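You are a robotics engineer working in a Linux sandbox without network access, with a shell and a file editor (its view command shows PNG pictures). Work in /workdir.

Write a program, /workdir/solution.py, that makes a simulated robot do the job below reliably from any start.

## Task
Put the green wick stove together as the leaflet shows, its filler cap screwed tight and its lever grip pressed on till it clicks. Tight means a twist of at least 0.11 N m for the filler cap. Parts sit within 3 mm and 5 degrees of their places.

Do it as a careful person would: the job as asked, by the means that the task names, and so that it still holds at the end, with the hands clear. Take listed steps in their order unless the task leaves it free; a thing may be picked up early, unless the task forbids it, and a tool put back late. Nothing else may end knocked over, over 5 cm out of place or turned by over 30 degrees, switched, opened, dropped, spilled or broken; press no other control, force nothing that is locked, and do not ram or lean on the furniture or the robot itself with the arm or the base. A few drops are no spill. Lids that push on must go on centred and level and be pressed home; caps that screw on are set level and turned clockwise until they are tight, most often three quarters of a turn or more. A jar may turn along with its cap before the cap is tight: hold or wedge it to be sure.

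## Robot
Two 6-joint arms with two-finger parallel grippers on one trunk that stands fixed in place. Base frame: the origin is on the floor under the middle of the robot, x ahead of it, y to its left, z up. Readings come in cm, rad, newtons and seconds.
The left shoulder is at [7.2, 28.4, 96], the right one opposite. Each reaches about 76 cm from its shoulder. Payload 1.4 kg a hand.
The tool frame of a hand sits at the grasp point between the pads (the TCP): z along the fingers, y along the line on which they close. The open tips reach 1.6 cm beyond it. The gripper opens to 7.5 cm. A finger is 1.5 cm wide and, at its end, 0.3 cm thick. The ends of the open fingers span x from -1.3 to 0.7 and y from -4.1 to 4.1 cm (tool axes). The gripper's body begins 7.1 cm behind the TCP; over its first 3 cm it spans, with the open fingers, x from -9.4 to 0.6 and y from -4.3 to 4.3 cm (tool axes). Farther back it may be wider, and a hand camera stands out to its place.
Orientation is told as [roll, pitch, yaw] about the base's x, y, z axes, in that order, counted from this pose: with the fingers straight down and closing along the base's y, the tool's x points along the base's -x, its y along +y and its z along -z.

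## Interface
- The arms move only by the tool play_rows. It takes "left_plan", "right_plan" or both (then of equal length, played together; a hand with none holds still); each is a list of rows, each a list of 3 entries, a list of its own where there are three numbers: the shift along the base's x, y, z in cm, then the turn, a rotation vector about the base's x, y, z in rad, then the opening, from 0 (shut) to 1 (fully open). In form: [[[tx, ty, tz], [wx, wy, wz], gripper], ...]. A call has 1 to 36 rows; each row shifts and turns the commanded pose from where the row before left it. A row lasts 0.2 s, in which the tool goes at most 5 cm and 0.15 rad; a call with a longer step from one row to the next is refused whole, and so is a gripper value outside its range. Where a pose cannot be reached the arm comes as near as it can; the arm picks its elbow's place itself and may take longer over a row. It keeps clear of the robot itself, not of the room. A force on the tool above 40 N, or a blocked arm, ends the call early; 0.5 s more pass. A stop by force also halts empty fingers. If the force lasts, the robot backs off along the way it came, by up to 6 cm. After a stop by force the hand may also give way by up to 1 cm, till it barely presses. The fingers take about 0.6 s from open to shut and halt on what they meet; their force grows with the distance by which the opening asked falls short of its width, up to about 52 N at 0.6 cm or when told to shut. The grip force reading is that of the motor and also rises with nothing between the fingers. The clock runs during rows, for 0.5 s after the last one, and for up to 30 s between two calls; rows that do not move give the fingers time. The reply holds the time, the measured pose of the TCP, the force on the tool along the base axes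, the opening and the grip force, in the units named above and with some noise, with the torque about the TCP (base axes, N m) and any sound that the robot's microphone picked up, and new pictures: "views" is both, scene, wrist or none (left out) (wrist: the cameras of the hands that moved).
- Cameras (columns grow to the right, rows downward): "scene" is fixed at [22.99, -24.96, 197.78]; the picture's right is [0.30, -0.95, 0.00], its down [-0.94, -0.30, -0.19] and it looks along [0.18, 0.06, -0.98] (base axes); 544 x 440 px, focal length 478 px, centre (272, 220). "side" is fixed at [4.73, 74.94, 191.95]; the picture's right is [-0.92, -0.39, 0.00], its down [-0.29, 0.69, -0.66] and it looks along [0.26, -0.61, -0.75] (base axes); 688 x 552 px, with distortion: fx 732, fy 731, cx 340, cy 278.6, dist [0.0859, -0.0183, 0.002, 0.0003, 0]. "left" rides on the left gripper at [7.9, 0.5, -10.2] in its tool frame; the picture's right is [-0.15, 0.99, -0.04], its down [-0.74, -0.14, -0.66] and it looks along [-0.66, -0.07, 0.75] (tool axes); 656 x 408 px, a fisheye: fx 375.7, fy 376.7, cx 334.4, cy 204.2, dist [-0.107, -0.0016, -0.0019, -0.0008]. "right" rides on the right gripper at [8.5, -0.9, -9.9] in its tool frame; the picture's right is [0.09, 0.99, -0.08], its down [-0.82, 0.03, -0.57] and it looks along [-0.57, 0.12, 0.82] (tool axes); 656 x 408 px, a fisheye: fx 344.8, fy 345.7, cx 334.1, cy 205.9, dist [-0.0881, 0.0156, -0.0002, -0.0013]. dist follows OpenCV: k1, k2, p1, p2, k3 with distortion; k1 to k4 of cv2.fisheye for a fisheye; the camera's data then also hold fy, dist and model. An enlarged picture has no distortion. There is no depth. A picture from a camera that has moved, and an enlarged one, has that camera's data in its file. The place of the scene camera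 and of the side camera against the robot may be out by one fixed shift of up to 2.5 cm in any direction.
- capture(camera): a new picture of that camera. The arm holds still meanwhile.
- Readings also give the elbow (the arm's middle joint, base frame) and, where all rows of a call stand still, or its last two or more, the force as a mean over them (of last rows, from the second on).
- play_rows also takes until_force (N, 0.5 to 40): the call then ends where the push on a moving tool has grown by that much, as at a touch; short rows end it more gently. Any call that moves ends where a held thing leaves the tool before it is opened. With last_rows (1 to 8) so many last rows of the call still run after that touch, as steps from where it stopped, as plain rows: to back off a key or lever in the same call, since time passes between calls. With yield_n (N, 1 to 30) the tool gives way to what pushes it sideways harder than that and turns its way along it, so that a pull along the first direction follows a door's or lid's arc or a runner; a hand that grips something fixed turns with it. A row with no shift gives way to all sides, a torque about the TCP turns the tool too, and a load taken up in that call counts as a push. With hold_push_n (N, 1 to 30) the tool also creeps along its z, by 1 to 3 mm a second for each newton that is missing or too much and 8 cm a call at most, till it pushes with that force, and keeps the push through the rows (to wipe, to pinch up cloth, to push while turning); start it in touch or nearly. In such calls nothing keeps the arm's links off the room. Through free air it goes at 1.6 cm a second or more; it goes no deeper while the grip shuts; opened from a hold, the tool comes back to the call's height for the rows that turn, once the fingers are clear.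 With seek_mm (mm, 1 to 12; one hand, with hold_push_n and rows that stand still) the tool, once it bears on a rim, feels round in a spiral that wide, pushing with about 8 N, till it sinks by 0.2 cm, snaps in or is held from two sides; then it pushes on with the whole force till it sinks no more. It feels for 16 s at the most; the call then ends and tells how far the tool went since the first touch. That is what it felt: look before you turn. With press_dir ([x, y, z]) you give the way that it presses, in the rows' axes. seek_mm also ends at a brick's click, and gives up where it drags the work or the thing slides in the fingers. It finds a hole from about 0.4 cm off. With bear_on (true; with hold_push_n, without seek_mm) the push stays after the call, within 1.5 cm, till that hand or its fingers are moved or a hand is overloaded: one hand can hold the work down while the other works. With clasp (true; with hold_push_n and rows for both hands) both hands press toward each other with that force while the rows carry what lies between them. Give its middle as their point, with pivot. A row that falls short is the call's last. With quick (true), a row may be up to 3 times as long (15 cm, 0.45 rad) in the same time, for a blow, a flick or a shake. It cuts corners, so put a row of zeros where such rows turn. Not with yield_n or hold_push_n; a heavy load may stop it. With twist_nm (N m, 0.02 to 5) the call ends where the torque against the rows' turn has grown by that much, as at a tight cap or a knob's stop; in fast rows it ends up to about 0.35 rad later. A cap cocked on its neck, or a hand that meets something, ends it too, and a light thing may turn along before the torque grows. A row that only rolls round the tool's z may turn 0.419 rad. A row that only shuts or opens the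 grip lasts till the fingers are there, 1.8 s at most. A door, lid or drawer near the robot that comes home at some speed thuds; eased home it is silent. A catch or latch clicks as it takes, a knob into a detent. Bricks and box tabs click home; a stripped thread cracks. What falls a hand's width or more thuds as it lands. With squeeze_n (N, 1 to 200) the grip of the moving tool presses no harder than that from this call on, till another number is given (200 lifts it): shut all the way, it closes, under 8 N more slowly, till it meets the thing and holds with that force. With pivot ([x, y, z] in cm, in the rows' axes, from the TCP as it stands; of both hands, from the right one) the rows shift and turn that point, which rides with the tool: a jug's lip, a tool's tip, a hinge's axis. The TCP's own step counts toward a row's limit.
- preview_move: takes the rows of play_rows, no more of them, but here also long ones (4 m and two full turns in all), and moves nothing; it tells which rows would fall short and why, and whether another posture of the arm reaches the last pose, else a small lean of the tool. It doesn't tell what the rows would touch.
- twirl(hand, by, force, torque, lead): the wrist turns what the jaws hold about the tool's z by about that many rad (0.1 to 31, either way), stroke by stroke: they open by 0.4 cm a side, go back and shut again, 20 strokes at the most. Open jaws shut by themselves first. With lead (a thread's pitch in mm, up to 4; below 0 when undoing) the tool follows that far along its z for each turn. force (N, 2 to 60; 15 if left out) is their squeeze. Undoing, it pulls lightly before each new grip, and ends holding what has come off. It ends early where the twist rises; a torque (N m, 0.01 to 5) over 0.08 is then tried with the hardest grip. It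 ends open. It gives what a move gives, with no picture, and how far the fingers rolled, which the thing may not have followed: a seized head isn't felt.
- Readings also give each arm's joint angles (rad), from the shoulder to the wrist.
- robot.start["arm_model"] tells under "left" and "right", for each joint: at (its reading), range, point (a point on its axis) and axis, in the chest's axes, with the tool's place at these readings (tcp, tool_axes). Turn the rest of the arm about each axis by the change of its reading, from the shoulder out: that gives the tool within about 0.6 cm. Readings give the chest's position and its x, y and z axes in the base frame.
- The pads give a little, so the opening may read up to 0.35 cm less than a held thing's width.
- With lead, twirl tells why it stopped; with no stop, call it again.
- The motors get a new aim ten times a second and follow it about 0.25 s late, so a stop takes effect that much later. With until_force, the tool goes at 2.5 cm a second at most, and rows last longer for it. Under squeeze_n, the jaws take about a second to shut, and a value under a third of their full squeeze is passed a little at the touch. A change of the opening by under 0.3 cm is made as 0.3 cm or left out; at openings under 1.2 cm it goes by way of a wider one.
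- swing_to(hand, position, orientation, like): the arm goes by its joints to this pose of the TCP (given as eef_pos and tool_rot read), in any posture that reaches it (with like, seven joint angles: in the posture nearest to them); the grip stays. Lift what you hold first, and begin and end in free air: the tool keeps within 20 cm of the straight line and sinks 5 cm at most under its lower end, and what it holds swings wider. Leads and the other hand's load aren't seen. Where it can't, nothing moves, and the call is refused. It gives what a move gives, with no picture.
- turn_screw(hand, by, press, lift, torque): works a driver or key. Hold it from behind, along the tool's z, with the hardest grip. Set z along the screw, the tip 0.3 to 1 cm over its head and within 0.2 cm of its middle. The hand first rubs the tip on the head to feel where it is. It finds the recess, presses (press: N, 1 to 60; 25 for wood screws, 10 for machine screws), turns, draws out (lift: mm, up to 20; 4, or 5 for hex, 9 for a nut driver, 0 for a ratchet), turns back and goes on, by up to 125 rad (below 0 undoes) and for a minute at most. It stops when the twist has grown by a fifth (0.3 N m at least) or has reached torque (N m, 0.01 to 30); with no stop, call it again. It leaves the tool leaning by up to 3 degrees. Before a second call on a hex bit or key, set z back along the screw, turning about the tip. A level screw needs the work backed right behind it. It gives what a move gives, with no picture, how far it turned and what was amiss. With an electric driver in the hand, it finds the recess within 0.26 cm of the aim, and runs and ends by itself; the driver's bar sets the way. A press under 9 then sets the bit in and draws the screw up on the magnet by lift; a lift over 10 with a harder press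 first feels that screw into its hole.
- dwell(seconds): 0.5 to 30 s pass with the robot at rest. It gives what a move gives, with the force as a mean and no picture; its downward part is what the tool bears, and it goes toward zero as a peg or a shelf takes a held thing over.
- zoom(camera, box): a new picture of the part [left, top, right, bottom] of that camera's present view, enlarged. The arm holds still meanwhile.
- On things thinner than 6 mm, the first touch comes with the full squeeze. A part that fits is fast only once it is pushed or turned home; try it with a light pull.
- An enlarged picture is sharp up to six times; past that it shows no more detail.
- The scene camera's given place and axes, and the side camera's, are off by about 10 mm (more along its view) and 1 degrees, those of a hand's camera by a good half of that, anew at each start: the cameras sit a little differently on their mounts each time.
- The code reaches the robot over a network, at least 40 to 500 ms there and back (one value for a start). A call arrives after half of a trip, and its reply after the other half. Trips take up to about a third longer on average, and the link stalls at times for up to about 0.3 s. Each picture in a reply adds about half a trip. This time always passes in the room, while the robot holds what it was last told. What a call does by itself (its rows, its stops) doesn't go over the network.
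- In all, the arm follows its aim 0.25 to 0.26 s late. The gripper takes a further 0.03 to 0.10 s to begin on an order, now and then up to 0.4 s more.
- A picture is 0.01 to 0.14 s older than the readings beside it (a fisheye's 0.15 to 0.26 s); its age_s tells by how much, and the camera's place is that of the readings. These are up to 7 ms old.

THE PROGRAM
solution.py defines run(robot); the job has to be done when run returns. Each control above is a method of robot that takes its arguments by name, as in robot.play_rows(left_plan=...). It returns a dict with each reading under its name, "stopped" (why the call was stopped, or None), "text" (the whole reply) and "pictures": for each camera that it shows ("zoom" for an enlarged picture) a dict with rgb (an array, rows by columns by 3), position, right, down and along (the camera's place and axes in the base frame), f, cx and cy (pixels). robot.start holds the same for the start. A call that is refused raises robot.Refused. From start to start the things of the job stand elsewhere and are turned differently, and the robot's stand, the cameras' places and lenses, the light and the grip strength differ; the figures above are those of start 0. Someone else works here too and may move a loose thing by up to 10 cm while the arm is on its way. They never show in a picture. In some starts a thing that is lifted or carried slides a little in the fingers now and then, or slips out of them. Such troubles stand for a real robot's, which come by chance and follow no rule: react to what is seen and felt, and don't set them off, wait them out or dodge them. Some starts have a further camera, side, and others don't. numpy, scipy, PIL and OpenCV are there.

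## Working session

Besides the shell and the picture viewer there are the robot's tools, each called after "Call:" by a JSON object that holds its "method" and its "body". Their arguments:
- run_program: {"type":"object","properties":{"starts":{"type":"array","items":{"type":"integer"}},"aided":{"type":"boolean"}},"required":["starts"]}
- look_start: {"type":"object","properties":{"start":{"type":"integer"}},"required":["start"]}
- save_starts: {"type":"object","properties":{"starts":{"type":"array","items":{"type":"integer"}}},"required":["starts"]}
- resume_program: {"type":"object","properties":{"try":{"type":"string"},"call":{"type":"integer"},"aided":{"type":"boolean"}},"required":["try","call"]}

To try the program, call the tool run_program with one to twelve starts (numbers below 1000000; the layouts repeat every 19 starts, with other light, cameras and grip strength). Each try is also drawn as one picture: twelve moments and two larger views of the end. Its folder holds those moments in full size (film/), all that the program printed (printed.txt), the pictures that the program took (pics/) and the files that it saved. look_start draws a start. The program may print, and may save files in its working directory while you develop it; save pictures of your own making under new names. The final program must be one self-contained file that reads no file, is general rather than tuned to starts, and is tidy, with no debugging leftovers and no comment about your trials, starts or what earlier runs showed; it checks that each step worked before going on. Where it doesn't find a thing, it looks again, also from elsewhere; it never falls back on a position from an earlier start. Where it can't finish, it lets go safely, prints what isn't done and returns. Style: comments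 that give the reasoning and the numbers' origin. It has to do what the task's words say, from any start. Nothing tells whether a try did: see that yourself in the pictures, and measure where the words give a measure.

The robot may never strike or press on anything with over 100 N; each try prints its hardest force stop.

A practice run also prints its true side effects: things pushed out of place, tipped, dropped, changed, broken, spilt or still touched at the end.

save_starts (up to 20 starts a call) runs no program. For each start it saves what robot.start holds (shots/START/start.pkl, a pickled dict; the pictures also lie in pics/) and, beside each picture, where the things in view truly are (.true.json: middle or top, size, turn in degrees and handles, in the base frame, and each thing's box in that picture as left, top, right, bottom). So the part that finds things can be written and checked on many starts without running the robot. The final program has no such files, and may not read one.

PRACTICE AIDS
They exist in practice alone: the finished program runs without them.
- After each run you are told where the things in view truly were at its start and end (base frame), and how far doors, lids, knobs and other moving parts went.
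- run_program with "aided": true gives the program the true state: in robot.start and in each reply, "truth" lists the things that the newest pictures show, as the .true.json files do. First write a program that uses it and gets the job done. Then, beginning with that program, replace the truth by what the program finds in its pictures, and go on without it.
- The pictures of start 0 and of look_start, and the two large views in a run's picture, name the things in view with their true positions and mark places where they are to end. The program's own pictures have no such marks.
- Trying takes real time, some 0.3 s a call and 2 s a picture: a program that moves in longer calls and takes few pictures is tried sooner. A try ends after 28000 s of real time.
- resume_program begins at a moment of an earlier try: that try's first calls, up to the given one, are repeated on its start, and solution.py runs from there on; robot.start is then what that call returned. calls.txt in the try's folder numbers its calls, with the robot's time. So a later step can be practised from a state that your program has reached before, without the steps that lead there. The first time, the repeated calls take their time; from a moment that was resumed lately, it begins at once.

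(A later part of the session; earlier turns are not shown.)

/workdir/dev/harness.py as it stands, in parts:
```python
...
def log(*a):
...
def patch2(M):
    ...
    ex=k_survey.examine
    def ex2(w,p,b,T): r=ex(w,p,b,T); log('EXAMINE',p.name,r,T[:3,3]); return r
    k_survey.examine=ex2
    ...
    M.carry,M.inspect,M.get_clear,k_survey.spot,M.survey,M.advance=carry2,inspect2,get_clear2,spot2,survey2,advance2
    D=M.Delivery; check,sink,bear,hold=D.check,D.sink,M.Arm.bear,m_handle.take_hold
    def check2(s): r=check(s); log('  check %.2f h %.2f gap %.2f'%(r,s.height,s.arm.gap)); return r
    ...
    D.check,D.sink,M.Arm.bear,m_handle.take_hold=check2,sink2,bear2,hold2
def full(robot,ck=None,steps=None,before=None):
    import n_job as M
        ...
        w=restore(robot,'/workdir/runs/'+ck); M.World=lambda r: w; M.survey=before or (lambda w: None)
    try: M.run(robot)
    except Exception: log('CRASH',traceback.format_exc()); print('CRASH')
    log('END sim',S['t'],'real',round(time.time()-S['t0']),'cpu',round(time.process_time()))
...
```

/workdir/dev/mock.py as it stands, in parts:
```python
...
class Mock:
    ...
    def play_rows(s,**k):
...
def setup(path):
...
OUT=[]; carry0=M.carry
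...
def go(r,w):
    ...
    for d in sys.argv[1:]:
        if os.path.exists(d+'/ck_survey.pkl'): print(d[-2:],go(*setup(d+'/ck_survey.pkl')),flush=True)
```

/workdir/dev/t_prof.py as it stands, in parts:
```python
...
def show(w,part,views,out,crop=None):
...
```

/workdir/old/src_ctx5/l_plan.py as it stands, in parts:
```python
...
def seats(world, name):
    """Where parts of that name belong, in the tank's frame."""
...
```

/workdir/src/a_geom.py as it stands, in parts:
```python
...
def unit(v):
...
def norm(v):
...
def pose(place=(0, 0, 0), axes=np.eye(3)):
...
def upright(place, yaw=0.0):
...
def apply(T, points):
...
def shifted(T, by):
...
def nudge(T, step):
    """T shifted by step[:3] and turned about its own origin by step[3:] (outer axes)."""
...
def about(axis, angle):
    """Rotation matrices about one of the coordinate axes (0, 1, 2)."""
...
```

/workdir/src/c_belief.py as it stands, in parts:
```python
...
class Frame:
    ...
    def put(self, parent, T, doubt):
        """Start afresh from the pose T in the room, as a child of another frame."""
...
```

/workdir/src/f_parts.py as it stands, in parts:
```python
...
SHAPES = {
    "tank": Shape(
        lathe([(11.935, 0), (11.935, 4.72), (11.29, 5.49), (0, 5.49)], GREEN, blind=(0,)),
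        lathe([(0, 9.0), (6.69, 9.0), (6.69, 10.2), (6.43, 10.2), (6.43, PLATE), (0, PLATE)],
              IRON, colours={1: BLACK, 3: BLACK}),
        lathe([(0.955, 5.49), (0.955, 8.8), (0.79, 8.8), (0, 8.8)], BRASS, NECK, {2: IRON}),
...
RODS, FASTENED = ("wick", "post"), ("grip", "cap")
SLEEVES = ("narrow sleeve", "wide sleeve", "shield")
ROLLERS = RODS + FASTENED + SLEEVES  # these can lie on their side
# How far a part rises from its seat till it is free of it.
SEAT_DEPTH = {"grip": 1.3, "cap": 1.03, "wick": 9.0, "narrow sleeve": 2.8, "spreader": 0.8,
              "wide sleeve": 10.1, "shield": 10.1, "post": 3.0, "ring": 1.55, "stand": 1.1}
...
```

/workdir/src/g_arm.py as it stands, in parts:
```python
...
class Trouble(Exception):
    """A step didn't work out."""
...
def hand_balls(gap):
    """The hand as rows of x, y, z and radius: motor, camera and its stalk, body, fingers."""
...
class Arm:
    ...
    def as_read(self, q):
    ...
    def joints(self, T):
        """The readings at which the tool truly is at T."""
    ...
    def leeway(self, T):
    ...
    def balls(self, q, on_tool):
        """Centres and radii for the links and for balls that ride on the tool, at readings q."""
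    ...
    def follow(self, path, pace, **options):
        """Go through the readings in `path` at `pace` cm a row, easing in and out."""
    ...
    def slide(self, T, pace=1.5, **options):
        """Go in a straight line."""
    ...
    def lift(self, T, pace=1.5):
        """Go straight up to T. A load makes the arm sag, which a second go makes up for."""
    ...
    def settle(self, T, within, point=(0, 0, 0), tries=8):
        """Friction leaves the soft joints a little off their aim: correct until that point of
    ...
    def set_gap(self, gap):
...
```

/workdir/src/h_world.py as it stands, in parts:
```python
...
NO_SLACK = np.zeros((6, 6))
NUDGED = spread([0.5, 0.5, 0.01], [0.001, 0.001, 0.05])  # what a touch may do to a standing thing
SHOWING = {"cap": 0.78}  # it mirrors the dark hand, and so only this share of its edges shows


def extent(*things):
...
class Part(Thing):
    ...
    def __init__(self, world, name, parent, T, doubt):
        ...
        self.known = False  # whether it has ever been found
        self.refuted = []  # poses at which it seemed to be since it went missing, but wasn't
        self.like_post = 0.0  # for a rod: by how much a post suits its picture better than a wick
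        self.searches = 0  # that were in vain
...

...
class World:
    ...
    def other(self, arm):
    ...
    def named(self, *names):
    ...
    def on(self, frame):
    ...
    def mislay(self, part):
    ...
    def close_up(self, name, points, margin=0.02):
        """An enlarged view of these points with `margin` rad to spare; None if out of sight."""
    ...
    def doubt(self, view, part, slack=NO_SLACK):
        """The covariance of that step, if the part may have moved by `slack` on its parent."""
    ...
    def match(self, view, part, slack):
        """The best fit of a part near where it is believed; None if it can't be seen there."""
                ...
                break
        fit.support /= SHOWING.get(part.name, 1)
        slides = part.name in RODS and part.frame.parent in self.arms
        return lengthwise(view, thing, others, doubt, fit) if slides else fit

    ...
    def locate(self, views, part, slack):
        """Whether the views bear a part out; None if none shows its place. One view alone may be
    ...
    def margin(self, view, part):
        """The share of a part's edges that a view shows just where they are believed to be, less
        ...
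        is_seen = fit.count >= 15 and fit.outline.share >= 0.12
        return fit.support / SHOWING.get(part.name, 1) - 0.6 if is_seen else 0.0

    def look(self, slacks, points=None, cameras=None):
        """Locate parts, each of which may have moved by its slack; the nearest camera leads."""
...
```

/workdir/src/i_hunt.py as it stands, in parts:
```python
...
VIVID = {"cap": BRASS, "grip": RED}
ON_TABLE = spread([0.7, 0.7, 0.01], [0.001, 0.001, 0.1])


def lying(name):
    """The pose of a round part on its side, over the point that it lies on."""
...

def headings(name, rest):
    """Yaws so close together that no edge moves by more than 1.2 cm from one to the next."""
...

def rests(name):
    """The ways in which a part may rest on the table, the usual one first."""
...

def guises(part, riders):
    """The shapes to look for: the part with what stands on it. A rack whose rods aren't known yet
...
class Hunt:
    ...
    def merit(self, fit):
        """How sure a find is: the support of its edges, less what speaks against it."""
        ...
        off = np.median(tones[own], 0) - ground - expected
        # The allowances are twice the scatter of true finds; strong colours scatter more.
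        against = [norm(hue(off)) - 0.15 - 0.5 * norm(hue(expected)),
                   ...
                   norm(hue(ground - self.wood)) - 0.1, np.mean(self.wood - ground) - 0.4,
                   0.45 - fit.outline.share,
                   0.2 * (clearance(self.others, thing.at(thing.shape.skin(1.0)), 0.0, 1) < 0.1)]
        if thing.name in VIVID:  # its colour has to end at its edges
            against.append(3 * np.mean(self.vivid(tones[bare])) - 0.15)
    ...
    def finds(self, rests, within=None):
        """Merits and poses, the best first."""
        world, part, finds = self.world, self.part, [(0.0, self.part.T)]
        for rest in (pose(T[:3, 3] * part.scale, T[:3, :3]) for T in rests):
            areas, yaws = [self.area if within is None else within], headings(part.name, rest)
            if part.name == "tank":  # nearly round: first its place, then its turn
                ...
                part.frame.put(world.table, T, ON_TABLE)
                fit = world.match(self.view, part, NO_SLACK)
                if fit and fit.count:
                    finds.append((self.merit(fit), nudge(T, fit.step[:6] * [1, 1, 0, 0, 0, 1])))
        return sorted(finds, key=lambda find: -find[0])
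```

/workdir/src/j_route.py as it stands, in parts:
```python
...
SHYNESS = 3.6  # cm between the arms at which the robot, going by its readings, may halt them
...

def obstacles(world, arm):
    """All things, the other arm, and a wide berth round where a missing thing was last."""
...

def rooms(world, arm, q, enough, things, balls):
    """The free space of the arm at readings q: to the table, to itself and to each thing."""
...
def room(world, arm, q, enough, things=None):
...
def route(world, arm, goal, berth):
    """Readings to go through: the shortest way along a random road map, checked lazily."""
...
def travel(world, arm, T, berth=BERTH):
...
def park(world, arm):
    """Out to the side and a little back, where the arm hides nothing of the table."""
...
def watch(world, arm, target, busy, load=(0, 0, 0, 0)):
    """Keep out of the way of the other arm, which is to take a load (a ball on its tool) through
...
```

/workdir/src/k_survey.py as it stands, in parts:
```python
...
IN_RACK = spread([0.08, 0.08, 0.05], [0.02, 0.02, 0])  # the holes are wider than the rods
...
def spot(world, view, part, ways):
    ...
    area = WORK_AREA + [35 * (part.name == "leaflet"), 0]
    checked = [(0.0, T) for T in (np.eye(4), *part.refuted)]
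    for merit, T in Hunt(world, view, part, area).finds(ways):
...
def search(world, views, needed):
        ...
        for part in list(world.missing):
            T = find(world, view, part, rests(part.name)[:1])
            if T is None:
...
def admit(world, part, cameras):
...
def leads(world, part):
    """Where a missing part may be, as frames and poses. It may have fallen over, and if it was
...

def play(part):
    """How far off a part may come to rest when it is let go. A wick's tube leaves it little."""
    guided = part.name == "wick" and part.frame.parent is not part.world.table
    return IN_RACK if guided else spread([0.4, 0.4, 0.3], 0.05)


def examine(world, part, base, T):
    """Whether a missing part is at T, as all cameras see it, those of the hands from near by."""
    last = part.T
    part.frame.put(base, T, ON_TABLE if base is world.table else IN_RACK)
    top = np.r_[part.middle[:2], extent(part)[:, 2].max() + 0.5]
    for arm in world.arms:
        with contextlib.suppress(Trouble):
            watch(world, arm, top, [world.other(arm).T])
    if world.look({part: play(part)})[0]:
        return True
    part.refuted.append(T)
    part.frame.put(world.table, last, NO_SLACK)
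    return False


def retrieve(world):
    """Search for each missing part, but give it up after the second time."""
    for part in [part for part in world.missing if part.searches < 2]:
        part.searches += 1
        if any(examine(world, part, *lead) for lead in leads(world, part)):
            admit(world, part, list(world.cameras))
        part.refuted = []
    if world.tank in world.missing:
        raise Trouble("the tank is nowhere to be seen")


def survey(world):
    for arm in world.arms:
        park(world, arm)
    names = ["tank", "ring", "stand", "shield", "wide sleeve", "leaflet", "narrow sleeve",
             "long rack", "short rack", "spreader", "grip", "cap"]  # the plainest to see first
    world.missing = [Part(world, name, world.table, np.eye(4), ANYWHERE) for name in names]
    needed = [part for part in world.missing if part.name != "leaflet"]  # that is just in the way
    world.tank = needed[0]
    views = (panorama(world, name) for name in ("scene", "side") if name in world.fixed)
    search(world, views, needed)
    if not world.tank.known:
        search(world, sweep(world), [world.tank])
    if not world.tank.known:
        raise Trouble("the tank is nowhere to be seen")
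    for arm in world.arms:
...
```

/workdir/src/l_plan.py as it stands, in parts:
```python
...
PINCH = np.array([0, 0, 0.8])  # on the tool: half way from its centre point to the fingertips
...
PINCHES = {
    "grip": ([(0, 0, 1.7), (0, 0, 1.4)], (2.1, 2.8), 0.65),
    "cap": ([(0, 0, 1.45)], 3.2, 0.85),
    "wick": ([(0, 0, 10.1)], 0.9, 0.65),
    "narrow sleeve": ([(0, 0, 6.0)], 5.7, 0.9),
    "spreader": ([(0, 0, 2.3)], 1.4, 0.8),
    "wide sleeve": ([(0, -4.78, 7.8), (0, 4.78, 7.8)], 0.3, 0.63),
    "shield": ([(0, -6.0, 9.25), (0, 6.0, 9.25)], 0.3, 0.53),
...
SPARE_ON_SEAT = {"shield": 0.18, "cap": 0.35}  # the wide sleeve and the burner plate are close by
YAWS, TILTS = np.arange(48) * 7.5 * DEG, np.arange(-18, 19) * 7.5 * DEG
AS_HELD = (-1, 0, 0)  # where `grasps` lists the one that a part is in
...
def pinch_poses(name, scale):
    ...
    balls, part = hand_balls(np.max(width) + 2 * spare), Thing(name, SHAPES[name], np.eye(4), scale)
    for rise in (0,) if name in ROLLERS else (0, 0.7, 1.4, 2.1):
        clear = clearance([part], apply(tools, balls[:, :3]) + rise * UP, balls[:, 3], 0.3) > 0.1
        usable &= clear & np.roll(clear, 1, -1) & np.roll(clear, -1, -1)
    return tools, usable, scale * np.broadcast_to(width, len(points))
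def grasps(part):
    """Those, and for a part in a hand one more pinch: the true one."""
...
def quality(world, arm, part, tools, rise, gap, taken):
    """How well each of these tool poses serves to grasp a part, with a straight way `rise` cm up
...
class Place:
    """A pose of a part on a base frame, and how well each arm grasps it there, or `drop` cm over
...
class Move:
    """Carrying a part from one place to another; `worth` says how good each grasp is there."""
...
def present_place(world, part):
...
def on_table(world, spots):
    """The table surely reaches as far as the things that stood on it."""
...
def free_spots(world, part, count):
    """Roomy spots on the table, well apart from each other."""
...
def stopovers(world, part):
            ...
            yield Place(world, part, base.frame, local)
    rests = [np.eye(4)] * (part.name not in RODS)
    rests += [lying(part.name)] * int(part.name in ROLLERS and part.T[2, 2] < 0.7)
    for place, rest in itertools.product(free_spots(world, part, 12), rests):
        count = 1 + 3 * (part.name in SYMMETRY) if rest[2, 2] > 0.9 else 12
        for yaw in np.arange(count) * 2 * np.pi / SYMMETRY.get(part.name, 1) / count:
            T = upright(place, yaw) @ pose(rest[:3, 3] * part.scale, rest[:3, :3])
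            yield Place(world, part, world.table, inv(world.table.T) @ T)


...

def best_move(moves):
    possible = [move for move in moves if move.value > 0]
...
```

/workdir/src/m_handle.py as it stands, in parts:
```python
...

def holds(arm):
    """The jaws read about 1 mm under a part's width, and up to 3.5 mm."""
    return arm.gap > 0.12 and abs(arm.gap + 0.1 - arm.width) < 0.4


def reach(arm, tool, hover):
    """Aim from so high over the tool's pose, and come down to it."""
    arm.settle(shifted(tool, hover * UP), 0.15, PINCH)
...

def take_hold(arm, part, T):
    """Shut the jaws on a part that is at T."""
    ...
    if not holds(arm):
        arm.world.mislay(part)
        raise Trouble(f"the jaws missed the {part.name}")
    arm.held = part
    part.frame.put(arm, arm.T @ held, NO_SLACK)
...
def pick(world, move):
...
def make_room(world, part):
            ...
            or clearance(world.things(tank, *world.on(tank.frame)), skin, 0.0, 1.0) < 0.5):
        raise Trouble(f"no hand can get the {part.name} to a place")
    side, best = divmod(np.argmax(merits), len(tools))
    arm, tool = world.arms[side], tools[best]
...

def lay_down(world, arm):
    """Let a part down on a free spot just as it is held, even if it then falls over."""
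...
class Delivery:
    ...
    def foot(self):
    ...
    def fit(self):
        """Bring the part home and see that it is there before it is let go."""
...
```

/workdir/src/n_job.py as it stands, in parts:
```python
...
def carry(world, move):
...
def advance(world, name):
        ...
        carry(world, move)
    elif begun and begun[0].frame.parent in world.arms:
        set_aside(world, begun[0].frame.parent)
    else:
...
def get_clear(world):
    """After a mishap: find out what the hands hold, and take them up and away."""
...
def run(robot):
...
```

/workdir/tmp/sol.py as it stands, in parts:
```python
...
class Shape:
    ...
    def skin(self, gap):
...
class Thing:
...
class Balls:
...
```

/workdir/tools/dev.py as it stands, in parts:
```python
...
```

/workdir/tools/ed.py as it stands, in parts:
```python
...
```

```bash
cd /workdir; python - <<'E'
import sys; sys.path.insert(0,'tools')
from ed import *
# ---- parts
f='src/f_parts.py'
sub(f,'ROLLERS = RODS + FASTENED + SLEEVES  # these can lie on their side\n','ROLLERS = RODS + FASTENED + SLEEVES  # these can lie on their side\nHOOPS = ("ring", "stand")  # and these upside down\n')
# ---- world
f='src/h_world.py'
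sub(f,'''        self.refuted = []  # poses at which it seemed to be since it went missing, but wasn't
''','''        self.examined = []  # poses at which the present search has had a close look for it
''')
sub(f,'''        fit.support /= SHOWING.get(part.name, 1)
''','''        fit.support = support(fit, part)
''')
sub(f,'''        return fit.support / SHOWING.get(part.name, 1) - 0.6 if is_seen else 0.0
''','''        return support(fit, part) - 0.6 if is_seen else 0.0
''')
sub(f,'''SHOWING = {"cap": 0.78}  # it mirrors the dark hand, and so only this share of its edges shows

''','''

def support(fit, part):
    """The cap mirrors the dark hand, and so only 78 % of its edges can be expected to show."""
    return min(fit.support / 0.78, 1) if part.name == "cap" else fit.support

''')
cut(f,'    def look(self, slacks',None,'''    def close_ups(self, points, cameras=None):
        """Views of these points, from the nearest camera first."""
        names = sorted(cameras or self.cameras,
                       key=lambda name: norm(self.cameras[name].T[:3, 3] - points.mean(0)))
        return list(filter(None, (self.close_up(name, points) for name in names)))

    def look(self, slacks, points=None, cameras=None):
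        """Locate parts, each of which may have moved by its slack."""
        views = self.close_ups(extent(*slacks) if points is None else points, cameras)
        return [self.locate(views, part, slack) for part, slack in slacks.items()]
''')
# ---- hunt
f='src/i_hunt.py'
cut(f,'def lying(name)','def headings','''def lying(part):
    """The pose of a round part on its side, over the point that it lies on."""
    shape, taper = SHAPES[part.name], 7 * DEG * (part.name == "grip")
    T = pose(axes=about(1, np.pi / 2 - taper)) @ pose(-shape.middle * part.scale)
    return shifted(T, -UP * apply(T, shape.extent * part.scale)[:, 2].min())


def faces(part):
    """The poses of a part right way up and, if it can rest so, upside down."""
    overturned = pose(2 * SHAPES[part.name].middle * part.scale * UP, about(1, np.pi))
    return [np.eye(4)] + [overturned] * (part.name in HOOPS)


''')
cut(f,'def rests(name)','def guises','''def rests(part):
    """The ways in which a part may rest on the table, the usual one first."""
    ways = faces(part) * (part.name not in RODS) + [lying(part)] * (part.name in ROLLERS)
    return ways[::-1] if part.name == "grip" else ways


''')
sub(f,'''ON_TABLE = spread([0.7, 0.7, 0.01], [0.001, 0.001, 0.1])
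''','''ON_TABLE = spread([0.7, 0.7, 0.01], [0.001, 0.001, 0.1])
PROPPED = spread([0.7, 0.7, 1.5], [0.15, 0.15, 0.1])  # fallen partly on a rack or the like
''')
sub(f,'''        # The allowances are twice''','''        clashes = clearance(self.others, thing.at(thing.shape.skin(1.0))[:, None], 0.0, 1) < 0.1
        # The allowances are twice''')
sub(f,'''                   0.45 - fit.outline.share,
                   0.2 * (clearance(self.others, thing.at(thing.shape.skin(1.0)), 0.0, 1) < 0.1)]
''','''                   0.45 - fit.outline.share, 0.15 * clashes.any() + clashes.mean()]
''')
sub(f,'''        """Merits and poses, the best first."""
        world, part, finds = self.world, self.part, [(0.0, self.part.T)]
        for rest in (pose(T[:3, 3] * part.scale, T[:3, :3]) for T in rests):
''','''        """Merits and poses, the best first. A second search doesn't insist that it lies flat."""
        world, part, finds = self.world, self.part, [(0.0, self.part.T)]
        lean = part.searches > 1 and part.name in SEAT_DEPTH
        for rest in rests:
''')
sub(f,'''                fit = world.match(self.view, part, NO_SLACK)
                if fit and fit.count:
                    finds.append((self.merit(fit), nudge(T, fit.step[:6] * [1, 1, 0, 0, 0, 1])))
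''','''                fit = world.match(self.view, part, lean * PROPPED)
                if fit and fit.count:
                    step = fit.step[:6] * [1, 1, lean, lean, lean, 1]
                    finds.append((self.merit(fit), nudge(T, step)))
''')
# ---- survey
f='src/k_survey.py'
sub(f,'part.refuted','part.examined',0)
sub(f,'rests(part.name)','rests(part)',0)
cut(f,'def play(part)','def survey','''def examine(world, part, base, T):
    """See from near by whether a missing part is about at T, either way up. Gives the evidence,
    to which one view adds 0.4 at the most, and the part's base, pose and doubt."""
    belief, slot, last, outcomes = world.belief, part.frame.slot, part.T, []
    part.frame.put(base, T, NO_SLACK)
    top = np.r_[part.middle[:2], extent(part)[:, 2].max() + 0.5]
    for arm in world.arms:
        with contextlib.suppress(Trouble):
            watch(world, arm, top, [world.other(arm).T])
    views, before = world.close_ups(extent(part)), (belief.x, belief.P)
    is_fallen = base is world.table and part.name in SEAT_DEPTH
    for face in faces(part):
        belief.x, belief.P = map(np.copy, before)
        part.frame.put(base, T @ face, ON_TABLE if base is world.table else IN_RACK)
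        world.locate(views, part, PROPPED if is_fallen else play(part))
        evidence = sum(max(world.margin(view, part), -0.2) for view in views)
        outcomes.append((evidence, base, part.T, belief.P[slot, slot]))
    belief.x, belief.P = before
    part.frame.put(world.table, last, NO_SLACK)
    part.examined.append(T)
    return max(outcomes, key=lambda outcome: outcome[0])


def retrieve(world):
    """Search for each missing part, but give it up after the second time. A find that only one
    view bears out is taken only when there is nowhere else to look."""
    for part in [part for part in world.missing if part.searches < 2]:
        # Where it has been tried for in vain again and again, something else may look like it.
        part.examined = [part.T] * (world.mishaps >= 3 and not part.searches)
        part.searches += 1
        best = (0.05,)
        for lead in leads(world, part):
            best = max(best, examine(world, part, *lead), key=lambda outcome: outcome[0])
            if best[0] > 0.42:
                break
        if best[1:]:
            part.frame.put(*best[1:])
            admit(world, part, list(world.cameras))
    if world.tank in world.missing:
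        raise Trouble("the tank is nowhere to be seen")


''')
sub(f,'def examine(','''def play(part):
    """How far off a part may come to rest when it is let go. A wick's tube leaves it little."""
    guided = part.name == "wick" and part.frame.parent is not part.world.table
    return IN_RACK if guided else spread([0.4, 0.4, 0.3], 0.05)


def examine(''')
# ---- plan
f='src/l_plan.py'
sub(f,'YAWS, TILTS = np.arange(48) * 7.5 * DEG, np.arange(-18, 19) * 7.5 * DEG','YAWS, TILTS = np.arange(48) * 7.5 * DEG, np.arange(-24, 24) * 7.5 * DEG')
sub(f,'''    for rise in (0,) if name in ROLLERS else (0, 0.7, 1.4, 2.1):
        clear = clearance([part], apply(tools, balls[:, :3]) + rise * UP, balls[:, 3], 0.3) > 0.1
''','''    away = -np.sign(tools[..., 2:3, 2:3]) * UP
    for rise in (0,) if name in ROLLERS else (0, 0.7, 1.4, 2.1):
        clear = clearance([part], apply(tools, balls[:, :3]) + rise * away, balls[:, 3], 0.3) > 0.1
''')
sub(f,'''    rests = [np.eye(4)] * (part.name not in RODS)
    rests += [lying(part.name)] * int(part.name in ROLLERS and part.T[2, 2] < 0.7)
    for place, rest in itertools.product(free_spots(world, part, 12), rests):
''','''    ways = [np.eye(4)] * (part.name not in RODS)
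    ways += [lying(part)] * int(part.name in ROLLERS and part.T[2, 2] < 0.7)
    for place, rest in itertools.product(free_spots(world, part, 12), ways):
''')
sub(f,'''            T = upright(place, yaw) @ pose(rest[:3, 3] * part.scale, rest[:3, :3])
            yield Place(world, part, world.table, inv(world.table.T) @ T)
''','''            yield Place(world, part, world.table, inv(world.table.T) @ upright(place, yaw) @ rest)
''')
# ---- handle
f='src/m_handle.py'
cut(f,'def holds(arm)','def reach','''def holds(arm):
    """The jaws read up to 5 mm under a part's width, or 3 mm over it. On a sleeve's thin wall,
    which curves along the fingers, they read up to 6 mm over it."""
    return arm.gap > 0.12 and -0.5 < arm.gap - arm.width < (0.6 if arm.width < 0.5 else 0.3)


''')
E
grep -n "refuted\|SHOWING\|lying(\|rests(" src/*.py dev/harness.py
```

```text
src/i_hunt.py:13:def lying(part):
src/i_hunt.py:38:def rests(part):
src/i_hunt.py:40:    ways = faces(part) * (part.name not in RODS) + [lying(part)] * (part.name in ROLLERS)
src/k_survey.py:112:            T = find(world, view, part, rests(part)[:1])
src/k_survey.py:161:        T = find(world, view, part, rests(part))
src/l_plan.py:193:    ways += [lying(part)] * int(part.name in ROLLERS and part.T[2, 2] < 0.7)
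dev/harness.py:63:    for p in world.parts+world.missing: p.__dict__.setdefault('known',True); p.__dict__.setdefault('refuted',[]); p.__dict__.setdefault('home',None); p.__dict__.setdefault('searches',0)
```

```bash
cd /workdir; python - <<'E'
import sys; sys.path.insert(0,'tools')
from ed import *
f='src/j_route.py'
cut(f,'def obstacles(','def rooms(','''def bulk(arm, q):
    """What the other arm has to keep out of while this one is at readings q."""
    centres, radii = arm.balls(q, hand_balls(round(arm.gap, 1)))
    return Balls(centres, radii + SHYNESS)


def obstacles(world, arm):
    """All things, the other arm, and a wide berth round where a missing thing was last."""
    other = world.other(arm)
    astray = [Balls(np.array([[*part.middle[:2], world.level]]), np.array([part.radius + 6]))
              for part in world.missing if part.known]
    return [*world.things(arm.held), *astray, bulk(other, other.q)]


''')
f='src/l_plan.py'
sub(f,'def best_move(','''def meetings(world, giver):
    """Tool poses over the table at which a hand may hold out a part with its free face up. With
    each come the other hand's best grasp from that side and, first, its quality."""
    part, taker, uniform = giver.held, world.other(giver), world.random.uniform
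    held, (options, usable, widths) = part.frame.local, grasps(part)
    face, gap = np.sign(held[2, 2]), round(widths[0] + 2 * PINCHES[part.name][2], 1)
    options = options[usable & (face * options[..., 2, 2] < -0.6)]
    places = uniform([25, -45, 20], [65, 45, 50], (50000, 3)) + world.level * UP
    offers = pose(places, hand_axes(*uniform(-np.pi, np.pi, (2, len(places)))))
    offers = offers[(face * offers[:, 2] @ held[:, 2] > 0.75) & (giver.leeway(offers) > 0.2)
                    & on_table(world, apply(offers, held[:3, 3]))][:150]
    for offer in offers[room(world, giver, giver.joints(offers), 5) > 4]:
        tools = offer @ held @ options
        merit = quality(world, taker, part, tools, 7, gap, False) * (np.abs(tools[:, 2, 1]) < 0.2)
        if merit.any():
            things = [*world.things(part), bulk(giver, giver.joints(offer))]
            merit[merit > 0] *= room(world, taker, taker.joints(tools[merit > 0]), 2, things) / 2
            yield merit.max() * abs(offer[2] @ held[:, 2]), offer, options[merit.argmax()]


def best_move(''')
f='src/m_handle.py'
sub(f,'''        arm.world.mislay(part)
        raise Trouble(f"the jaws missed''','''        if part.frame.parent not in arm.world.arms:
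            arm.world.mislay(part)
        raise Trouble(f"the jaws missed''')
sub(f,'''        raise Trouble(f"no hand can get the {part.name} to a place")
''','''        world.mislay(part)
        raise Trouble(f"no hand can get the {part.name} to a place")
''')
sub(f,'def lay_down(','''def is_overturned(part):
    """Whether a part lies upside down, or is held from its underside."""
    in_hand = isinstance(part.frame.parent, Arm)
    return part.name in HOOPS and (part.frame.local[2, 2] > 0) == in_hand


def turn_over(world, part):
    """One hand can't turn a ring over, since a finger is through it. So it is handed on."""
    source = present_place(world, part)
    move = Move(world, source, source, source.serves)
    giver, taker = move.arm, world.other(move.arm)
    park(world, taker)
    if move.value > 0 and not giver.held:
        pick(world, move)
    best = max(meetings(world, giver) if giver.held else (), key=lambda it: it[0], default=[0])
    if best[0] <= 0:
        raise Trouble(f"the {part.name} can't be turned over")
    _, offer, grasp = best
    travel(world, giver, offer)
    taker.opening, taker.width = source.gaps[0], giver.width
    for height in (10, 4.5):
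        travel(world, taker, shifted(part.T @ grasp, height * UP))
        if not world.look({part: in_hand(giver, 2)})[0]:
            raise Trouble(f"it can't be seen how the {part.name} sits in the hand")
    reach(taker, part.T @ grasp, 2.8)
    take_hold(taker, part, part.T)
    giver.held = None
    giver.set_gap(source.gaps[0])
    taker.lift(shifted(taker.T, 7 * UP))
    park(world, giver)


def lay_down(''')
f='src/n_job.py'
sub(f,'''    elif begun and begun[0].frame.parent in world.arms:
''','''    elif is_overturned(loose[0]):
        turn_over(world, loose[0])
    elif begun and begun[0].frame.parent in world.arms:
''')
sub('dev/harness.py',"setdefault('refuted',[])","setdefault('examined',[])")
sub('dev/harness.py',"log('EXAMINE',p.name,r,T[:3,3])","log('EXAMINE',p.name,'%.2f'%r[0],r[2][:3,3],'z',r[2][:3,2])")
E
cat > dev/t_turn.py <<'E'
"""Offline: overturned ring / stand. python t_turn.py runs/X ..."""
from mock import *
import l_plan,m_handle
m0=l_plan.meetings
def m1(w,g):
    t=time.time(); L=list(m0(w,g))
    if L:
        b=max(L,key=lambda it:it[0]); P=b[1]@g.held.frame.local
        OUT.append('!meet %s n%d q%.2f at %s up %.2f giver z %s taker z %s %.0fs'%(g.side,len(L),b[0],P[:3,3].round(),P[2,2],b[1][:3,2],(P@b[2])[:3,2],time.time()-t))
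    return L
m_handle.meetings=m1
M.STEPS=("narrow sleeve","spreader","wide sleeve","shield","post","ring","stand")
for d in sys.argv[1:]:
    r,w=setup(d+'/ck_survey.pkl')
    for p in w.named(*HOOPS): p.frame.put(w.table,p.T@faces(p)[1],NO_SLACK)
    for n in ("grip","cap","wick","narrow sleeve","spreader","wide sleeve","shield","post"):
        for p,s in zip(w.named(n),seats(n,w.scale)): p.frame.put(w.tank.frame,w.tank.T@s,NO_SLACK); p.seat=s
    print(d[-2:],go(r,w).replace(' !','\n   !'),flush=True)
E
cd dev; time python t_turn.py ../runs/034_start7[5-8] ../runs/034_start81
```

```text
75 37s 367rows
   !ring: the ring can't be turned over!
   !Stopped: the ring can't be put in. Not done: ring, stand.!
76 30s 395rows
   !ring: the ring can't be turned over!
   !Stopped: the ring can't be put in. Not done: ring, stand.!
77 32s 371rows
   !ring: the ring can't be turned over!
   !Stopped: the ring can't be put in. Not done: ring, stand.!
78 29s 373rows
   !ring: the ring can't be turned over!
   !Stopped: the ring can't be put in. Not done: ring, stand.!
81 23s 481rows
   !ring: the ring can't be turned over!
   !Stopped: the ring can't be put in. Not done: ring, stand.!
real	2m33.648s
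user	2m38.995s
sys	0m0.812s
```

```bash
cd /workdir/dev; sed -n 19,72p ../src/e_kin.py; cat > x.py <<'E'
from mock import *
r,w=setup('../runs/034_start75/ck_survey.pkl')
p=w.named('ring')[0]; p.frame.put(w.table,p.T@faces(p)[1],NO_SLACK)
s=present_place(w,p); m=Move(w,s,s,s.serves); print(m.value,m.index,TILTS[m.index[2]]/DEG)
pick(w,m); giver=m.arm; world=w
part, taker, uniform = giver.held, world.other(giver), world.random.uniform
held, (options, usable, widths) = part.frame.local, grasps(part)
face, gap = np.sign(held[2, 2]), round(widths[0] + 2 * PINCHES[part.name][2], 1)
options = options[usable & (face * options[..., 2, 2] < -0.6)]
print(face,len(options))
places = uniform([25, -45, 20], [65, 45, 50], (50000, 3)) + world.level * UP
offers = pose(places, hand_axes(*uniform(-np.pi, np.pi, (2, len(places)))))
a=(face * offers[:, 2] @ held[:, 2] > 0.75); b=(giver.leeway(offers) > 0.2); c=on_table(world, apply(offers, held[:3, 3]))
print(a.sum(),b.sum(),c.sum(),(a&b&c).sum())
offers=offers[a&b&c][:150]; R=room(world, giver, giver.joints(offers), 5); print((R>4).sum())
for offer in offers[R>4][:10]:
    tools = offer @ held @ options
    print(offer[:3,3],offer[:3,2],(taker.leeway(tools)>.1).sum(),(quality(world, taker, part, tools, 7, gap, False)>0).sum())
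E
python x.py
```

```text
    def __init__(self, start, side):
        model = start["arm_model"][side]
        used = [0, 1, 3, 4, 5, 6]  # the model's third joint is a dummy
        at, limits, point, axis = (np.array(model[key], float)[used]
                                   for key in ("at", "range", "point", "axis"))
        wrist = point[4] + axis[4] * (axis[4] @ (point[5] - point[4]))
        chest = pose(start["chest position"], np.transpose(start["chest axes"]))
        self.foot = chest @ pose([*point[0, :2], point[1, 2]])
        self.shoulder = norm((point[1] - point[0])[:2])
        upper, fore = point[2] - point[1], point[3] - point[2]
        self.lengths = np.array([norm(upper), norm(fore), norm(wrist - point[3])])
        self.crook = at[2] - np.arccos(unit(upper) @ unit(fore))
        self.tool = np.array(model["tool_axes"]) @ (model["tcp"] - wrist)
        self.limits = limits - np.array([0, 0, 0, 0, np.pi / 2, 0])[:, None]
        self.limits[2, 0] = self.crook + 0.2  # a nearly straight arm can't correct its reach

    def chain(self, q):
        """The tool's pose, and a point on and the direction of each joint's axis."""
        table = about(2, q[..., 0])
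        out, across = table[..., 0], table[..., 1]
        leans = np.cumsum(q[..., 1:4], -1) - [0, self.crook, 0]
        points = [0 * out, self.shoulder * out]
        for i, length in enumerate(self.lengths):
            lean = leans[..., i, None]
            points.append(points[-1] + length * (np.sin(lean) * out + np.cos(lean) * UP))
        wrist = table @ about(1, leans[..., 2])
        R = wrist @ about(0, q[..., 4]) @ about(2, q[..., 5])
        axes = [table[..., 2], across, across, across, wrist[..., 0], R[..., 2]]
        return (pose(points[-1] + R @ self.tool, R), np.stack(points + points[-1:], -2),
                np.stack(axes, -2))

    def forward(self, q):
        return self.chain(q)[0]

    def inverse(self, T):
        """The elbow-up joint angles for tool poses; a straight elbow where they are too far."""
        R = T[..., :3, :3]
        wrist = T[..., :3, 3] - R @ self.tool
        q0 = np.arctan2(wrist[..., 1], wrist[..., 0])
        R = about(2, -q0) @ R
        lean = np.arctan2(R[..., 0, 2], R[..., 2, 2]) % (2 * np.pi)
        upper, fore, last = self.lengths
        out = norm(wrist[..., :2]) - self.shoulder - last * np.sin(lean)
        high = wrist[..., 2] - last * np.cos(lean)
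        cosine = (out ** 2 + high ** 2 - upper ** 2 - fore ** 2) / (2 * upper * fore)
        bend = np.arccos(np.clip(cosine, -1, 1))
        q1 = np.arctan2(out, high) - np.arctan2(fore * np.sin(bend), upper + fore * np.cos(bend))
        q2 = bend + self.crook
        return np.stack([q0, q1, q2, lean - q1 - q2, -np.arcsin(np.clip(R[..., 1, 2], -1, 1)),
                         np.arctan2(R[..., 1, 0], R[..., 1, 1])], -1)

    def leeway(self, q):
        """Radians left to the nearest joint limit."""
        return np.minimum(q - self.limits[:, 0], self.limits[:, 1] - q).min(-1)
1.220835265697501 (np.int64(0), np.int64(0), np.int64(0), np.int64(4)) -180.0
1.0 1056
11581 2579 34006 0
0
```

```bash
cd /workdir; python - <<'E'
import sys; sys.path.insert(0,'tools')
from ed import *
f='src/l_plan.py'
cut(f,'def meetings(','def best_move(','''def meetings(world, giver):
    """Ways of handing a part on: their merit, the pose over the table at which this hand holds it
    out, and the other hand's grasp from its free face. The more that faces up, the better."""
    part, taker = giver.held, world.other(giver)
    held, (options, usable, _) = part.frame.local, grasps(part)
    face = np.sign(held[2, 2])
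    tilts = np.arctan2(-face * options[..., 2, 0], -face * options[..., 2, 2])
    options = options[usable & (np.abs(tilts - 30 * DEG) < 10 * DEG)]  # good for most places
    offers = giver.as_read(world.random.uniform(*giver.linkage.limits.T, (100000, 6)))
    places, ways = apply(offers, held[:3, 3]), face * offers[:, :3] @ held[:, 2]
    toward = np.sum(ways * unit(taker.linkage.foot[:3, 3] + 30 * UP - places), 1)
    fine = (giver.leeway(offers) > 0.25) & on_table(world, places) & (toward > 0.4)
    for offer, way in zip(offers[fine][:300], ways[fine]):
        tools = shifted(offer @ held @ options, np.multiply.outer([0, 5, 10], way)[:, None])
        merit = np.minimum(taker.leeway(tools).min(0) / 0.3, 1)
        good = merit > 0.5
        if good.any() and room(world, giver, giver.joints(offer), 5) > 4:
            things = [*world.things(part), bulk(giver, giver.joints(offer))]
            merit = merit[good] * room(world, taker, taker.joints(tools[:, good]), 3, things).min(0)
            yield merit.max() * (2 + way[2]), offer, options[good][merit.argmax()]


''')
f='src/m_handle.py'
cut(f,'def reach(','def take_hold','''def reach(arm, tool, hover, back=UP):
    """Aim from so far over the tool's pose, or back from it, and come to it."""
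    arm.settle(shifted(tool, hover * back), 0.15, PINCH)
    arm.droop = arm.lead
    arm.slide(shifted(tool, 0.3 * back), 1.0)
    arm.settle(tool, 0.08, PINCH, tries=5)


''')
cut(f,'    for height in (10, 4.5):','def lay_down','''    face = np.sign(part.frame.local[2, 2]) * part.T[:3, 2]
    for distance in (10, 4.5):
        travel(world, taker, shifted(part.T @ grasp, distance * face))
        if not world.look({part: in_hand(giver, 2)})[0]:
            raise Trouble(f"it can't be seen how the {part.name} sits in the hand")
    reach(taker, part.T @ grasp, 2.8, face)
    take_hold(taker, part, part.T)
    giver.held = None
    giver.set_gap(source.gaps[0])
    taker.slide(shifted(taker.T, 8 * face))
    park(world, giver)


''')
E
cd dev; time python t_turn.py ../runs/034_start7[5-8] ../runs/034_start81
```

```text
75 15s 686rows
   !meet left n184 q8.00 at [ 25.   8. 127.] up 0.67 giver z [ 0.05 -0.74  0.67] taker z [ 0.47  0.83 -0.31] 3s
   !meet right n83 q7.14 at [ 30. -13. 121.] up 0.38 giver z [0.14 0.99 0.1 ] taker z [-0.07 -0.98 -0.21] 1s sta:l>/0.58 sta:r/0.49
76 17s 672rows
   !meet right n141 q7.59 at [ 44.  22. 112.] up 0.53 giver z [-0.06  0.85  0.53] taker z [ 0.66 -0.66 -0.37] 2s rin:l>/0.61
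   !meet left n152 q7.77 at [ 29.  12. 124.] up 0.59 giver z [ 0.4  -0.7   0.59] taker z [ 0.18  0.89 -0.41] 2s
77 11s 614rows
   !meet left n184 q8.00 at [ 25.   8. 127.] up 0.67 giver z [ 0.05 -0.74  0.67] taker z [ 0.34  0.87 -0.35] 3s
   !meet right n149 q7.48 at [ 37.   0. 132.] up 0.49 giver z [0.1  0.86 0.49] taker z [ 0.34 -0.94 -0.03] 2s
78 13s 678rows
   !meet left n147 q7.55 at [ 29.  -2. 127.] up 0.52 giver z [ 0.22 -0.83  0.52] taker z [ 0.36  0.9  -0.24] 3s
   !meet right n136 q7.63 at [ 29. -16. 123.] up 0.54 giver z [0.4  0.74 0.54] taker z [ 0.16 -0.94 -0.3 ] 2s sta:l>/0.59 sta:r/0.54
81 12s 722rows
   !meet right n87 q7.22 at [ 36.   2. 139.] up 0.41 giver z [0.05 0.91 0.41] taker z [ 0.38 -0.92  0.07] 2s
   !meet left n102 q7.19 at [ 47.  -7. 122.] up 0.40 giver z [-0.11 -0.91  0.4 ] taker z [ 0.46  0.75 -0.48] 1s sta:r>/0.59 sta:l/0.52
real	1m10.344s
user	1m13.835s
sys	0m1.395s
```

```bash
cd /workdir; python - <<'E'
import sys; sys.path.insert(0,'tools')
from ed import *
f='src/l_plan.py'
sub(f,'''out, and the other hand's grasp from its free face. The more that faces up, the better."""''','''out, and the other hand's grasp from its free face. That is best low down, and facing up."""''')
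sub(f,'''            yield merit.max() * (2 + way[2]), offer, options[good][merit.argmax()]
''','''            merit *= (2 + way[2]) / (offer[2, 3] - world.level + 30)
            yield merit.max(), offer, options[good][merit.argmax()]
''')
f='dev/harness.py'
sub(f,"def full(robot,ck=None,steps=None,before=None):","def full(robot,ck=None,steps=None,trial=None,before=None):")
sub(f,"    try: M.run(robot)\n","""    if trial:
        import trials; sv=M.survey
        def sv2(w): sv(w); getattr(trials,trial[0])(w,*trial[1:])
        M.survey=sv2
    try: M.run(robot)
""")
sub(f,"    D=M.Delivery; check","""    to=M.turn_over
    def to2(w,p): log('===== TURN',p.name,p.T[:3,3]); to(w,p); log('TURNED',p.name,p.T[:3,3],p.T[:3,2])
    M.turn_over=to2
    D=M.Delivery; check""")
E
cat > dev/trials.py <<'E'
"""Dev-only provocations, run after the survey."""
from harness import *
import n_job as M, m_handle
from n_job import *
def overturn(w,*names):
    """lay these upside down (by a reversed hand-over) and forget them"""
    for p in w.named(*names):
        for k in range(3):
            try: M.turn_over(w,p); break
            except Trouble: M.get_clear(w)
        src=present_place(w,p)
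        stops=[Place(w,p,w.table,inv(w.table.T)@upright(s,y)@faces(p)[1]) for s in free_spots(w,p,12) for y in(0,.4,.8,1.2)]
        M.carry(w,best_move(Move(w,src,s,s.serves) for s in stops))
        log('LAID',p.name,p.T[:3,3],p.T[:3,2]); p.frame.put(w.table,shifted(p.T@faces(p)[1],[3,4,0]),NO_SLACK); w.mislay(p); M.get_clear(w); retrieve(w)
def drops(w,seed,*names):
    """open the jaws once for each of these names, somewhere on the way"""
    todo=list(names); g=np.random.default_rng(seed); travel=m_handle.travel
    def travel2(world,arm,T,*a):
        if arm.held and arm.held.name in todo:
            todo.remove(arm.held.name)
            path=np.r_[[arm.q],route(world,arm,arm.joints(T),BERTH)]
            fine=np.concatenate([np.linspace(a,b,20) for a,b in zip(path,path[1:])])
            d=np.r_[0,np.cumsum(norm(np.diff(arm.as_read(fine)[:,:3,3],axis=0)))]
            arm.follow(fine[:np.searchsorted(d,d[-1]*g.uniform(.1,.6))+1],3.)
            log('DROP',arm.held.name,arm.held.middle); arm.opening=4.5; arm.play_rows([],rest=6); arm.set_gap(0)
            raise Trouble('dropped on purpose')
        travel(world,arm,T,*a)
    m_handle.travel=travel2
E
cd dev; python t_turn.py ../runs/034_start7[56]; cat > x.py <<'E'
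from mock import *
import trials
r,w=setup('../runs/034_start78/ck_survey.pkl'); trials.retrieve=ret
trials.overturn(w,'ring','stand'); print(OUT,[(p.name,p.T[2,2]) for p in w.named(*HOOPS)])
E
python x.py; cd ..
```

```text
75 17s 694rows
   !meet left n184 q0.11 at [ 58. -18. 107.] up 0.14 giver z [-0.18 -0.97  0.14] taker z [ 0.62  0.74 -0.26] 3s
   !meet right n83 q0.10 at [ 28.   6. 115.] up 0.19 giver z [0.52 0.82 0.23] taker z [ 0.47 -0.87 -0.16] 2s sta:l>/0.58 sta:r/0.49
76 24s 677rows
   !meet right n141 q0.11 at [37. 11. 95.] up 0.09 giver z [0.05 0.99 0.09] taker z [ 0.19 -0.9  -0.39] 2s rin:l>/0.62
   !meet left n152 q0.12 at [ 32. -25.  96.] up 0.12 giver z [-0.29 -0.95  0.12] taker z [ 0.44  0.62 -0.65] 2sTraceback (most recent call last):
  File "/workdir/dev/x.py", line 4, in <module>
    trials.overturn(w,'ring','stand'); print(OUT,[(p.name,p.T[2,2]) for p in w.named(*HOOPS)])
    ~~~~~~~~~~~~~~~^^^^^^^^^^^^^^^^^^
  File "/workdir/dev/trials.py", line 13, in overturn
    M.carry(w,best_move(Move(w,src,s,s.serves) for s in stops))
    ~~~~~~~^^^^^^^^^^^^^^^^^^^^^^^^^^^^^^^^^^^^^^^^^^^^^^^^^^^^
  File "/workdir/dev/mock.py", line 38, in carry2
    w.robot.part=m.part; OUT.append('%s:%s%s%s/%.2f'%(m.part.name[:3],m.arm.side[0],'' if m.target.is_seat else '>','D'*int(m.target.drop),m.value)); carry0(w,m)
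                 ^^^^^^
AttributeError: 'NoneType' object has no attribute 'part'
```

```bash
cd /workdir/dev; cat > x.py <<'E'
from mock import *
import trials
r,w=setup('../runs/034_start78/ck_survey.pkl'); trials.retrieve=ret
for p in w.named(*HOOPS):
    print(p.name,p.T[:3,3]); M.turn_over(w,p); print(p.frame.local); print(free_spots(w,p,12))
    src=present_place(w,p)
    stops=[Place(w,p,w.table,inv(w.table.T)@upright(s,y)@faces(p)[1]) for s in free_spots(w,p,12) for y in(0,)]
    print([(s.serves.max().round(2),s.serves[:,-1].max().round(2)) for s in stops]); break
E
python x.py
```

```text
ring [48.74  9.82 74.48]
[[-0.12  0.92  0.38 -0.73]
 [-0.99 -0.13 -0.   -8.65]
 [ 0.05 -0.38  0.92 -0.96]
 [ 0.    0.    0.    1.  ]]
[array([54.5 ,  7.5 , 74.48]), array([ 69.5 , -40.5 ,  74.48]), array([45.5 , 12.  , 74.48]), array([48.5 ,  7.5 , 74.48]), array([59.  ,  1.5 , 74.48]), array([51.5 ,  7.5 , 74.48]), array([47.  ,  9.  , 74.48]), array([50.  ,  9.  , 74.48]), array([48.5 ,  9.  , 74.48]), array([57.5 , 10.5 , 74.48]), array([53.  ,  7.5 , 74.48]), array([56.  ,  6.  , 74.48])]
[(np.float64(1.09), np.float64(0.98)), (np.float64(0.96), np.float64(0.0)), (np.float64(1.1), np.float64(0.98)), (np.float64(1.1), np.float64(0.98)), (np.float64(1.05), np.float64(0.96)), (np.float64(1.1), np.float64(0.98)), (np.float64(1.09), np.float64(0.98)), (np.float64(1.1), np.float64(0.98)), (np.float64(1.1), np.float64(0.98)), (np.float64(1.08), np.float64(0.98)), (np.float64(1.1), np.float64(0.98)), (np.float64(1.08), np.float64(0.98))]
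```

```bash
cd /workdir; python - <<'E'
import sys; sys.path.insert(0,'tools')
from ed import *
f='dev/trials.py'
sub(f,'''def overturn(w,*names):
''','''def overturn(w,*names):
    todo=list(names); adv=M.advance
    def adv2(w,name):
        if name in todo: todo.remove(name); flip(w,name)
        adv(w,name)
    M.advance=adv2
def flip(w,*names):
''')
E
cd dev; cat > x.py <<'E'
from mock import *
import trials
trials.retrieve=ret; adv=M.advance
M.STEPS=("narrow sleeve","wide sleeve","shield","post","ring","stand")
for d in sys.argv[1:]:
    r,w=setup(d+'/ck_survey.pkl'); M.advance=adv
    trials.overturn(w,'ring','stand')
    try: print(d,go(r,w))
    except AttributeError as e: print(d,e,OUT)
E
python x.py ../runs/034_start78 ../runs/034_start81 ../runs/034_start82 ../runs/034_start86
```

```text
../runs/034_start78 22s 1532rows rin:r>/1.07 sta:l>/1.07 sta:r/0.55
../runs/034_start81 16s 1668rows shi:r/0.56 rin:l>/1.06 sta:r>/1.06 sta:r/0.51
../runs/034_start82 26s 1473rows shi:r/0.58 rin:r>/1.07 sta:l>/1.07 !stand: no hand can get the stand to a place! !Stopped: the stand can't be put in. Not done: stand.!
../runs/034_start86 'NoneType' object has no attribute 'part' ['nar:l/1.14', 'wid:r/1.11', 'shi:r/0.62', 'pos:r/1.16', 'pos:r/1.17', 'pos:r/1.17']
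```

```bash
cd /workdir/dev; cat > x.py <<'E'
from mock import *
import trials
trials.retrieve=ret; adv=M.advance
M.STEPS=("narrow sleeve","wide sleeve","shield","post","ring","stand")
for d in sys.argv[1:]:
    r,w=setup(d+'/ck_survey.pkl'); M.advance=adv
    trials.overturn(w,'ring','stand')
    try: print(d,go(r,w)); print(OUT)
    except AttributeError as e: print(d,e,OUT)
    for p in w.named(*HOOPS)+w.missing:
        s=present_place(w,p); t=Place(w,p,w.tank.frame,seats(p.name,w.scale)[0])
        print(p.name,p.T[:3,3],p.T[2,2],s.serves.max((1,2,3)),t.serves.max((1,2,3)),len(free_spots(w,p,12)),w.tank.T[:3,3])
        print(np.array(free_spots(w,p,12))[:,:2].tolist())
        for a in(0,1): print(a,[int(t) for t in TILTS[t.serves[a].max((0,2))>0]/DEG],[int(t) for t in TILTS[s.serves[a].max((0,2))>0]/DEG])
E
python x.py ../runs/034_start82 ../runs/034_start86
```

```text
../runs/034_start82 27s 1473rows shi:r/0.58 rin:r>/1.07 sta:l>/1.07 !stand: no hand can get the stand to a place! !Stopped: the stand can't be put in. Not done: stand.!
['nar:l/0.92', 'wid:r/1.07', 'shi:r/0.58', 'pos:r/0.61', 'pos:r/1.14', 'pos:r/1.13', 'rin:r>/1.07', 'rin:r/1.08', 'sta:l>/1.07', '!stand: no hand can get the stand to a place!', "!Stopped: the stand can't be put in. Not done: stand.!"]
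ring [60.16 -9.81 91.45] 0.9999999549301736 [0.95 0.98] [0.95 0.98] 12 [60.16 -9.82 73.28]
[[62.0, 22.5], [62.0, 37.5], [63.5, -61.5], [66.5, -46.5], [75.5, -34.5], [53.0, -33.0], [69.5, 30.0], [71.0, 12.0], [62.0, 30.0], [65.0, -54.0], [68.0, -37.5], [69.5, 37.5]]
0 [52, 59, 67, 75] [52, 59, 67, 75]
1 [-22, 29, 37, 45, 52, 59, 67, 75] [-22, 29, 37, 45, 52, 59, 67, 75]
stand [63.5  41.51 73.28] 1.0 [1.05 0.  ] [0.69 0.69] 12 [60.16 -9.82 73.28]
[[62.0, 22.5], [60.5, 37.5], [62.0, -61.5], [66.5, -48.0], [74.0, -36.0], [53.0, -33.0], [71.0, 31.5], [71.0, 12.0], [62.0, 30.0], [66.5, -39.0], [66.5, -55.5], [69.5, 24.0]]
0 [59, 67] [-22, -14, -7, 0, 7, 14, 22, 29, 37, 45]
1 [-22, 37, 45, 52, 59, 67] []
../runs/034_start86 'NoneType' object has no attribute 'part' ['nar:l/1.14', 'wid:r/1.11', 'shi:r/0.62', 'pos:r/1.16', 'pos:r/1.17', 'pos:r/1.17']
ring [ 27.97   2.89 109.66] 0.02654381643850943 [1. 0.] [0.99 1.02] 12 [ 40.71 -12.85  74.  ]
[[45.5, -40.5], [48.5, -61.5], [56.0, -49.5], [59.0, -36.0], [63.5, -61.5], [69.5, -45.0], [45.5, -51.0], [53.0, -42.0], [56.0, -58.5], [65.0, -52.5], [68.0, -36.0], [50.0, -55.5]]
0 [-22, -14, 22, 29, 37, 45, 52, 59, 67, 75] [-180]
1 [-22, -14, -7, 0, 7, 14, 22, 29, 37, 45, 52, 59, 67, 75] []
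stand [42.95 14.75 74.  ] 0.9999999986764871 [1.1  1.05] [0.   1.06] 12 [ 40.71 -12.85  74.  ]
[[44.0, 25.5], [45.5, -40.5], [47.0, -57.0], [57.5, -48.0], [60.5, -63.0], [60.5, -33.0], [51.5, 15.0], [69.5, -43.5], [54.5, 25.5], [66.5, -54.0], [48.5, -48.0], [54.5, -39.0]]
0 [] [-22, -14, -7, 0, 7, 14, 22, 29, 37, 45]
1 [-22, -14, -7, 0, 7, 14, 22, 29, 37, 45, 52, 59, 67] [-7, 0, 7, 14, 22, 29, 37]
```

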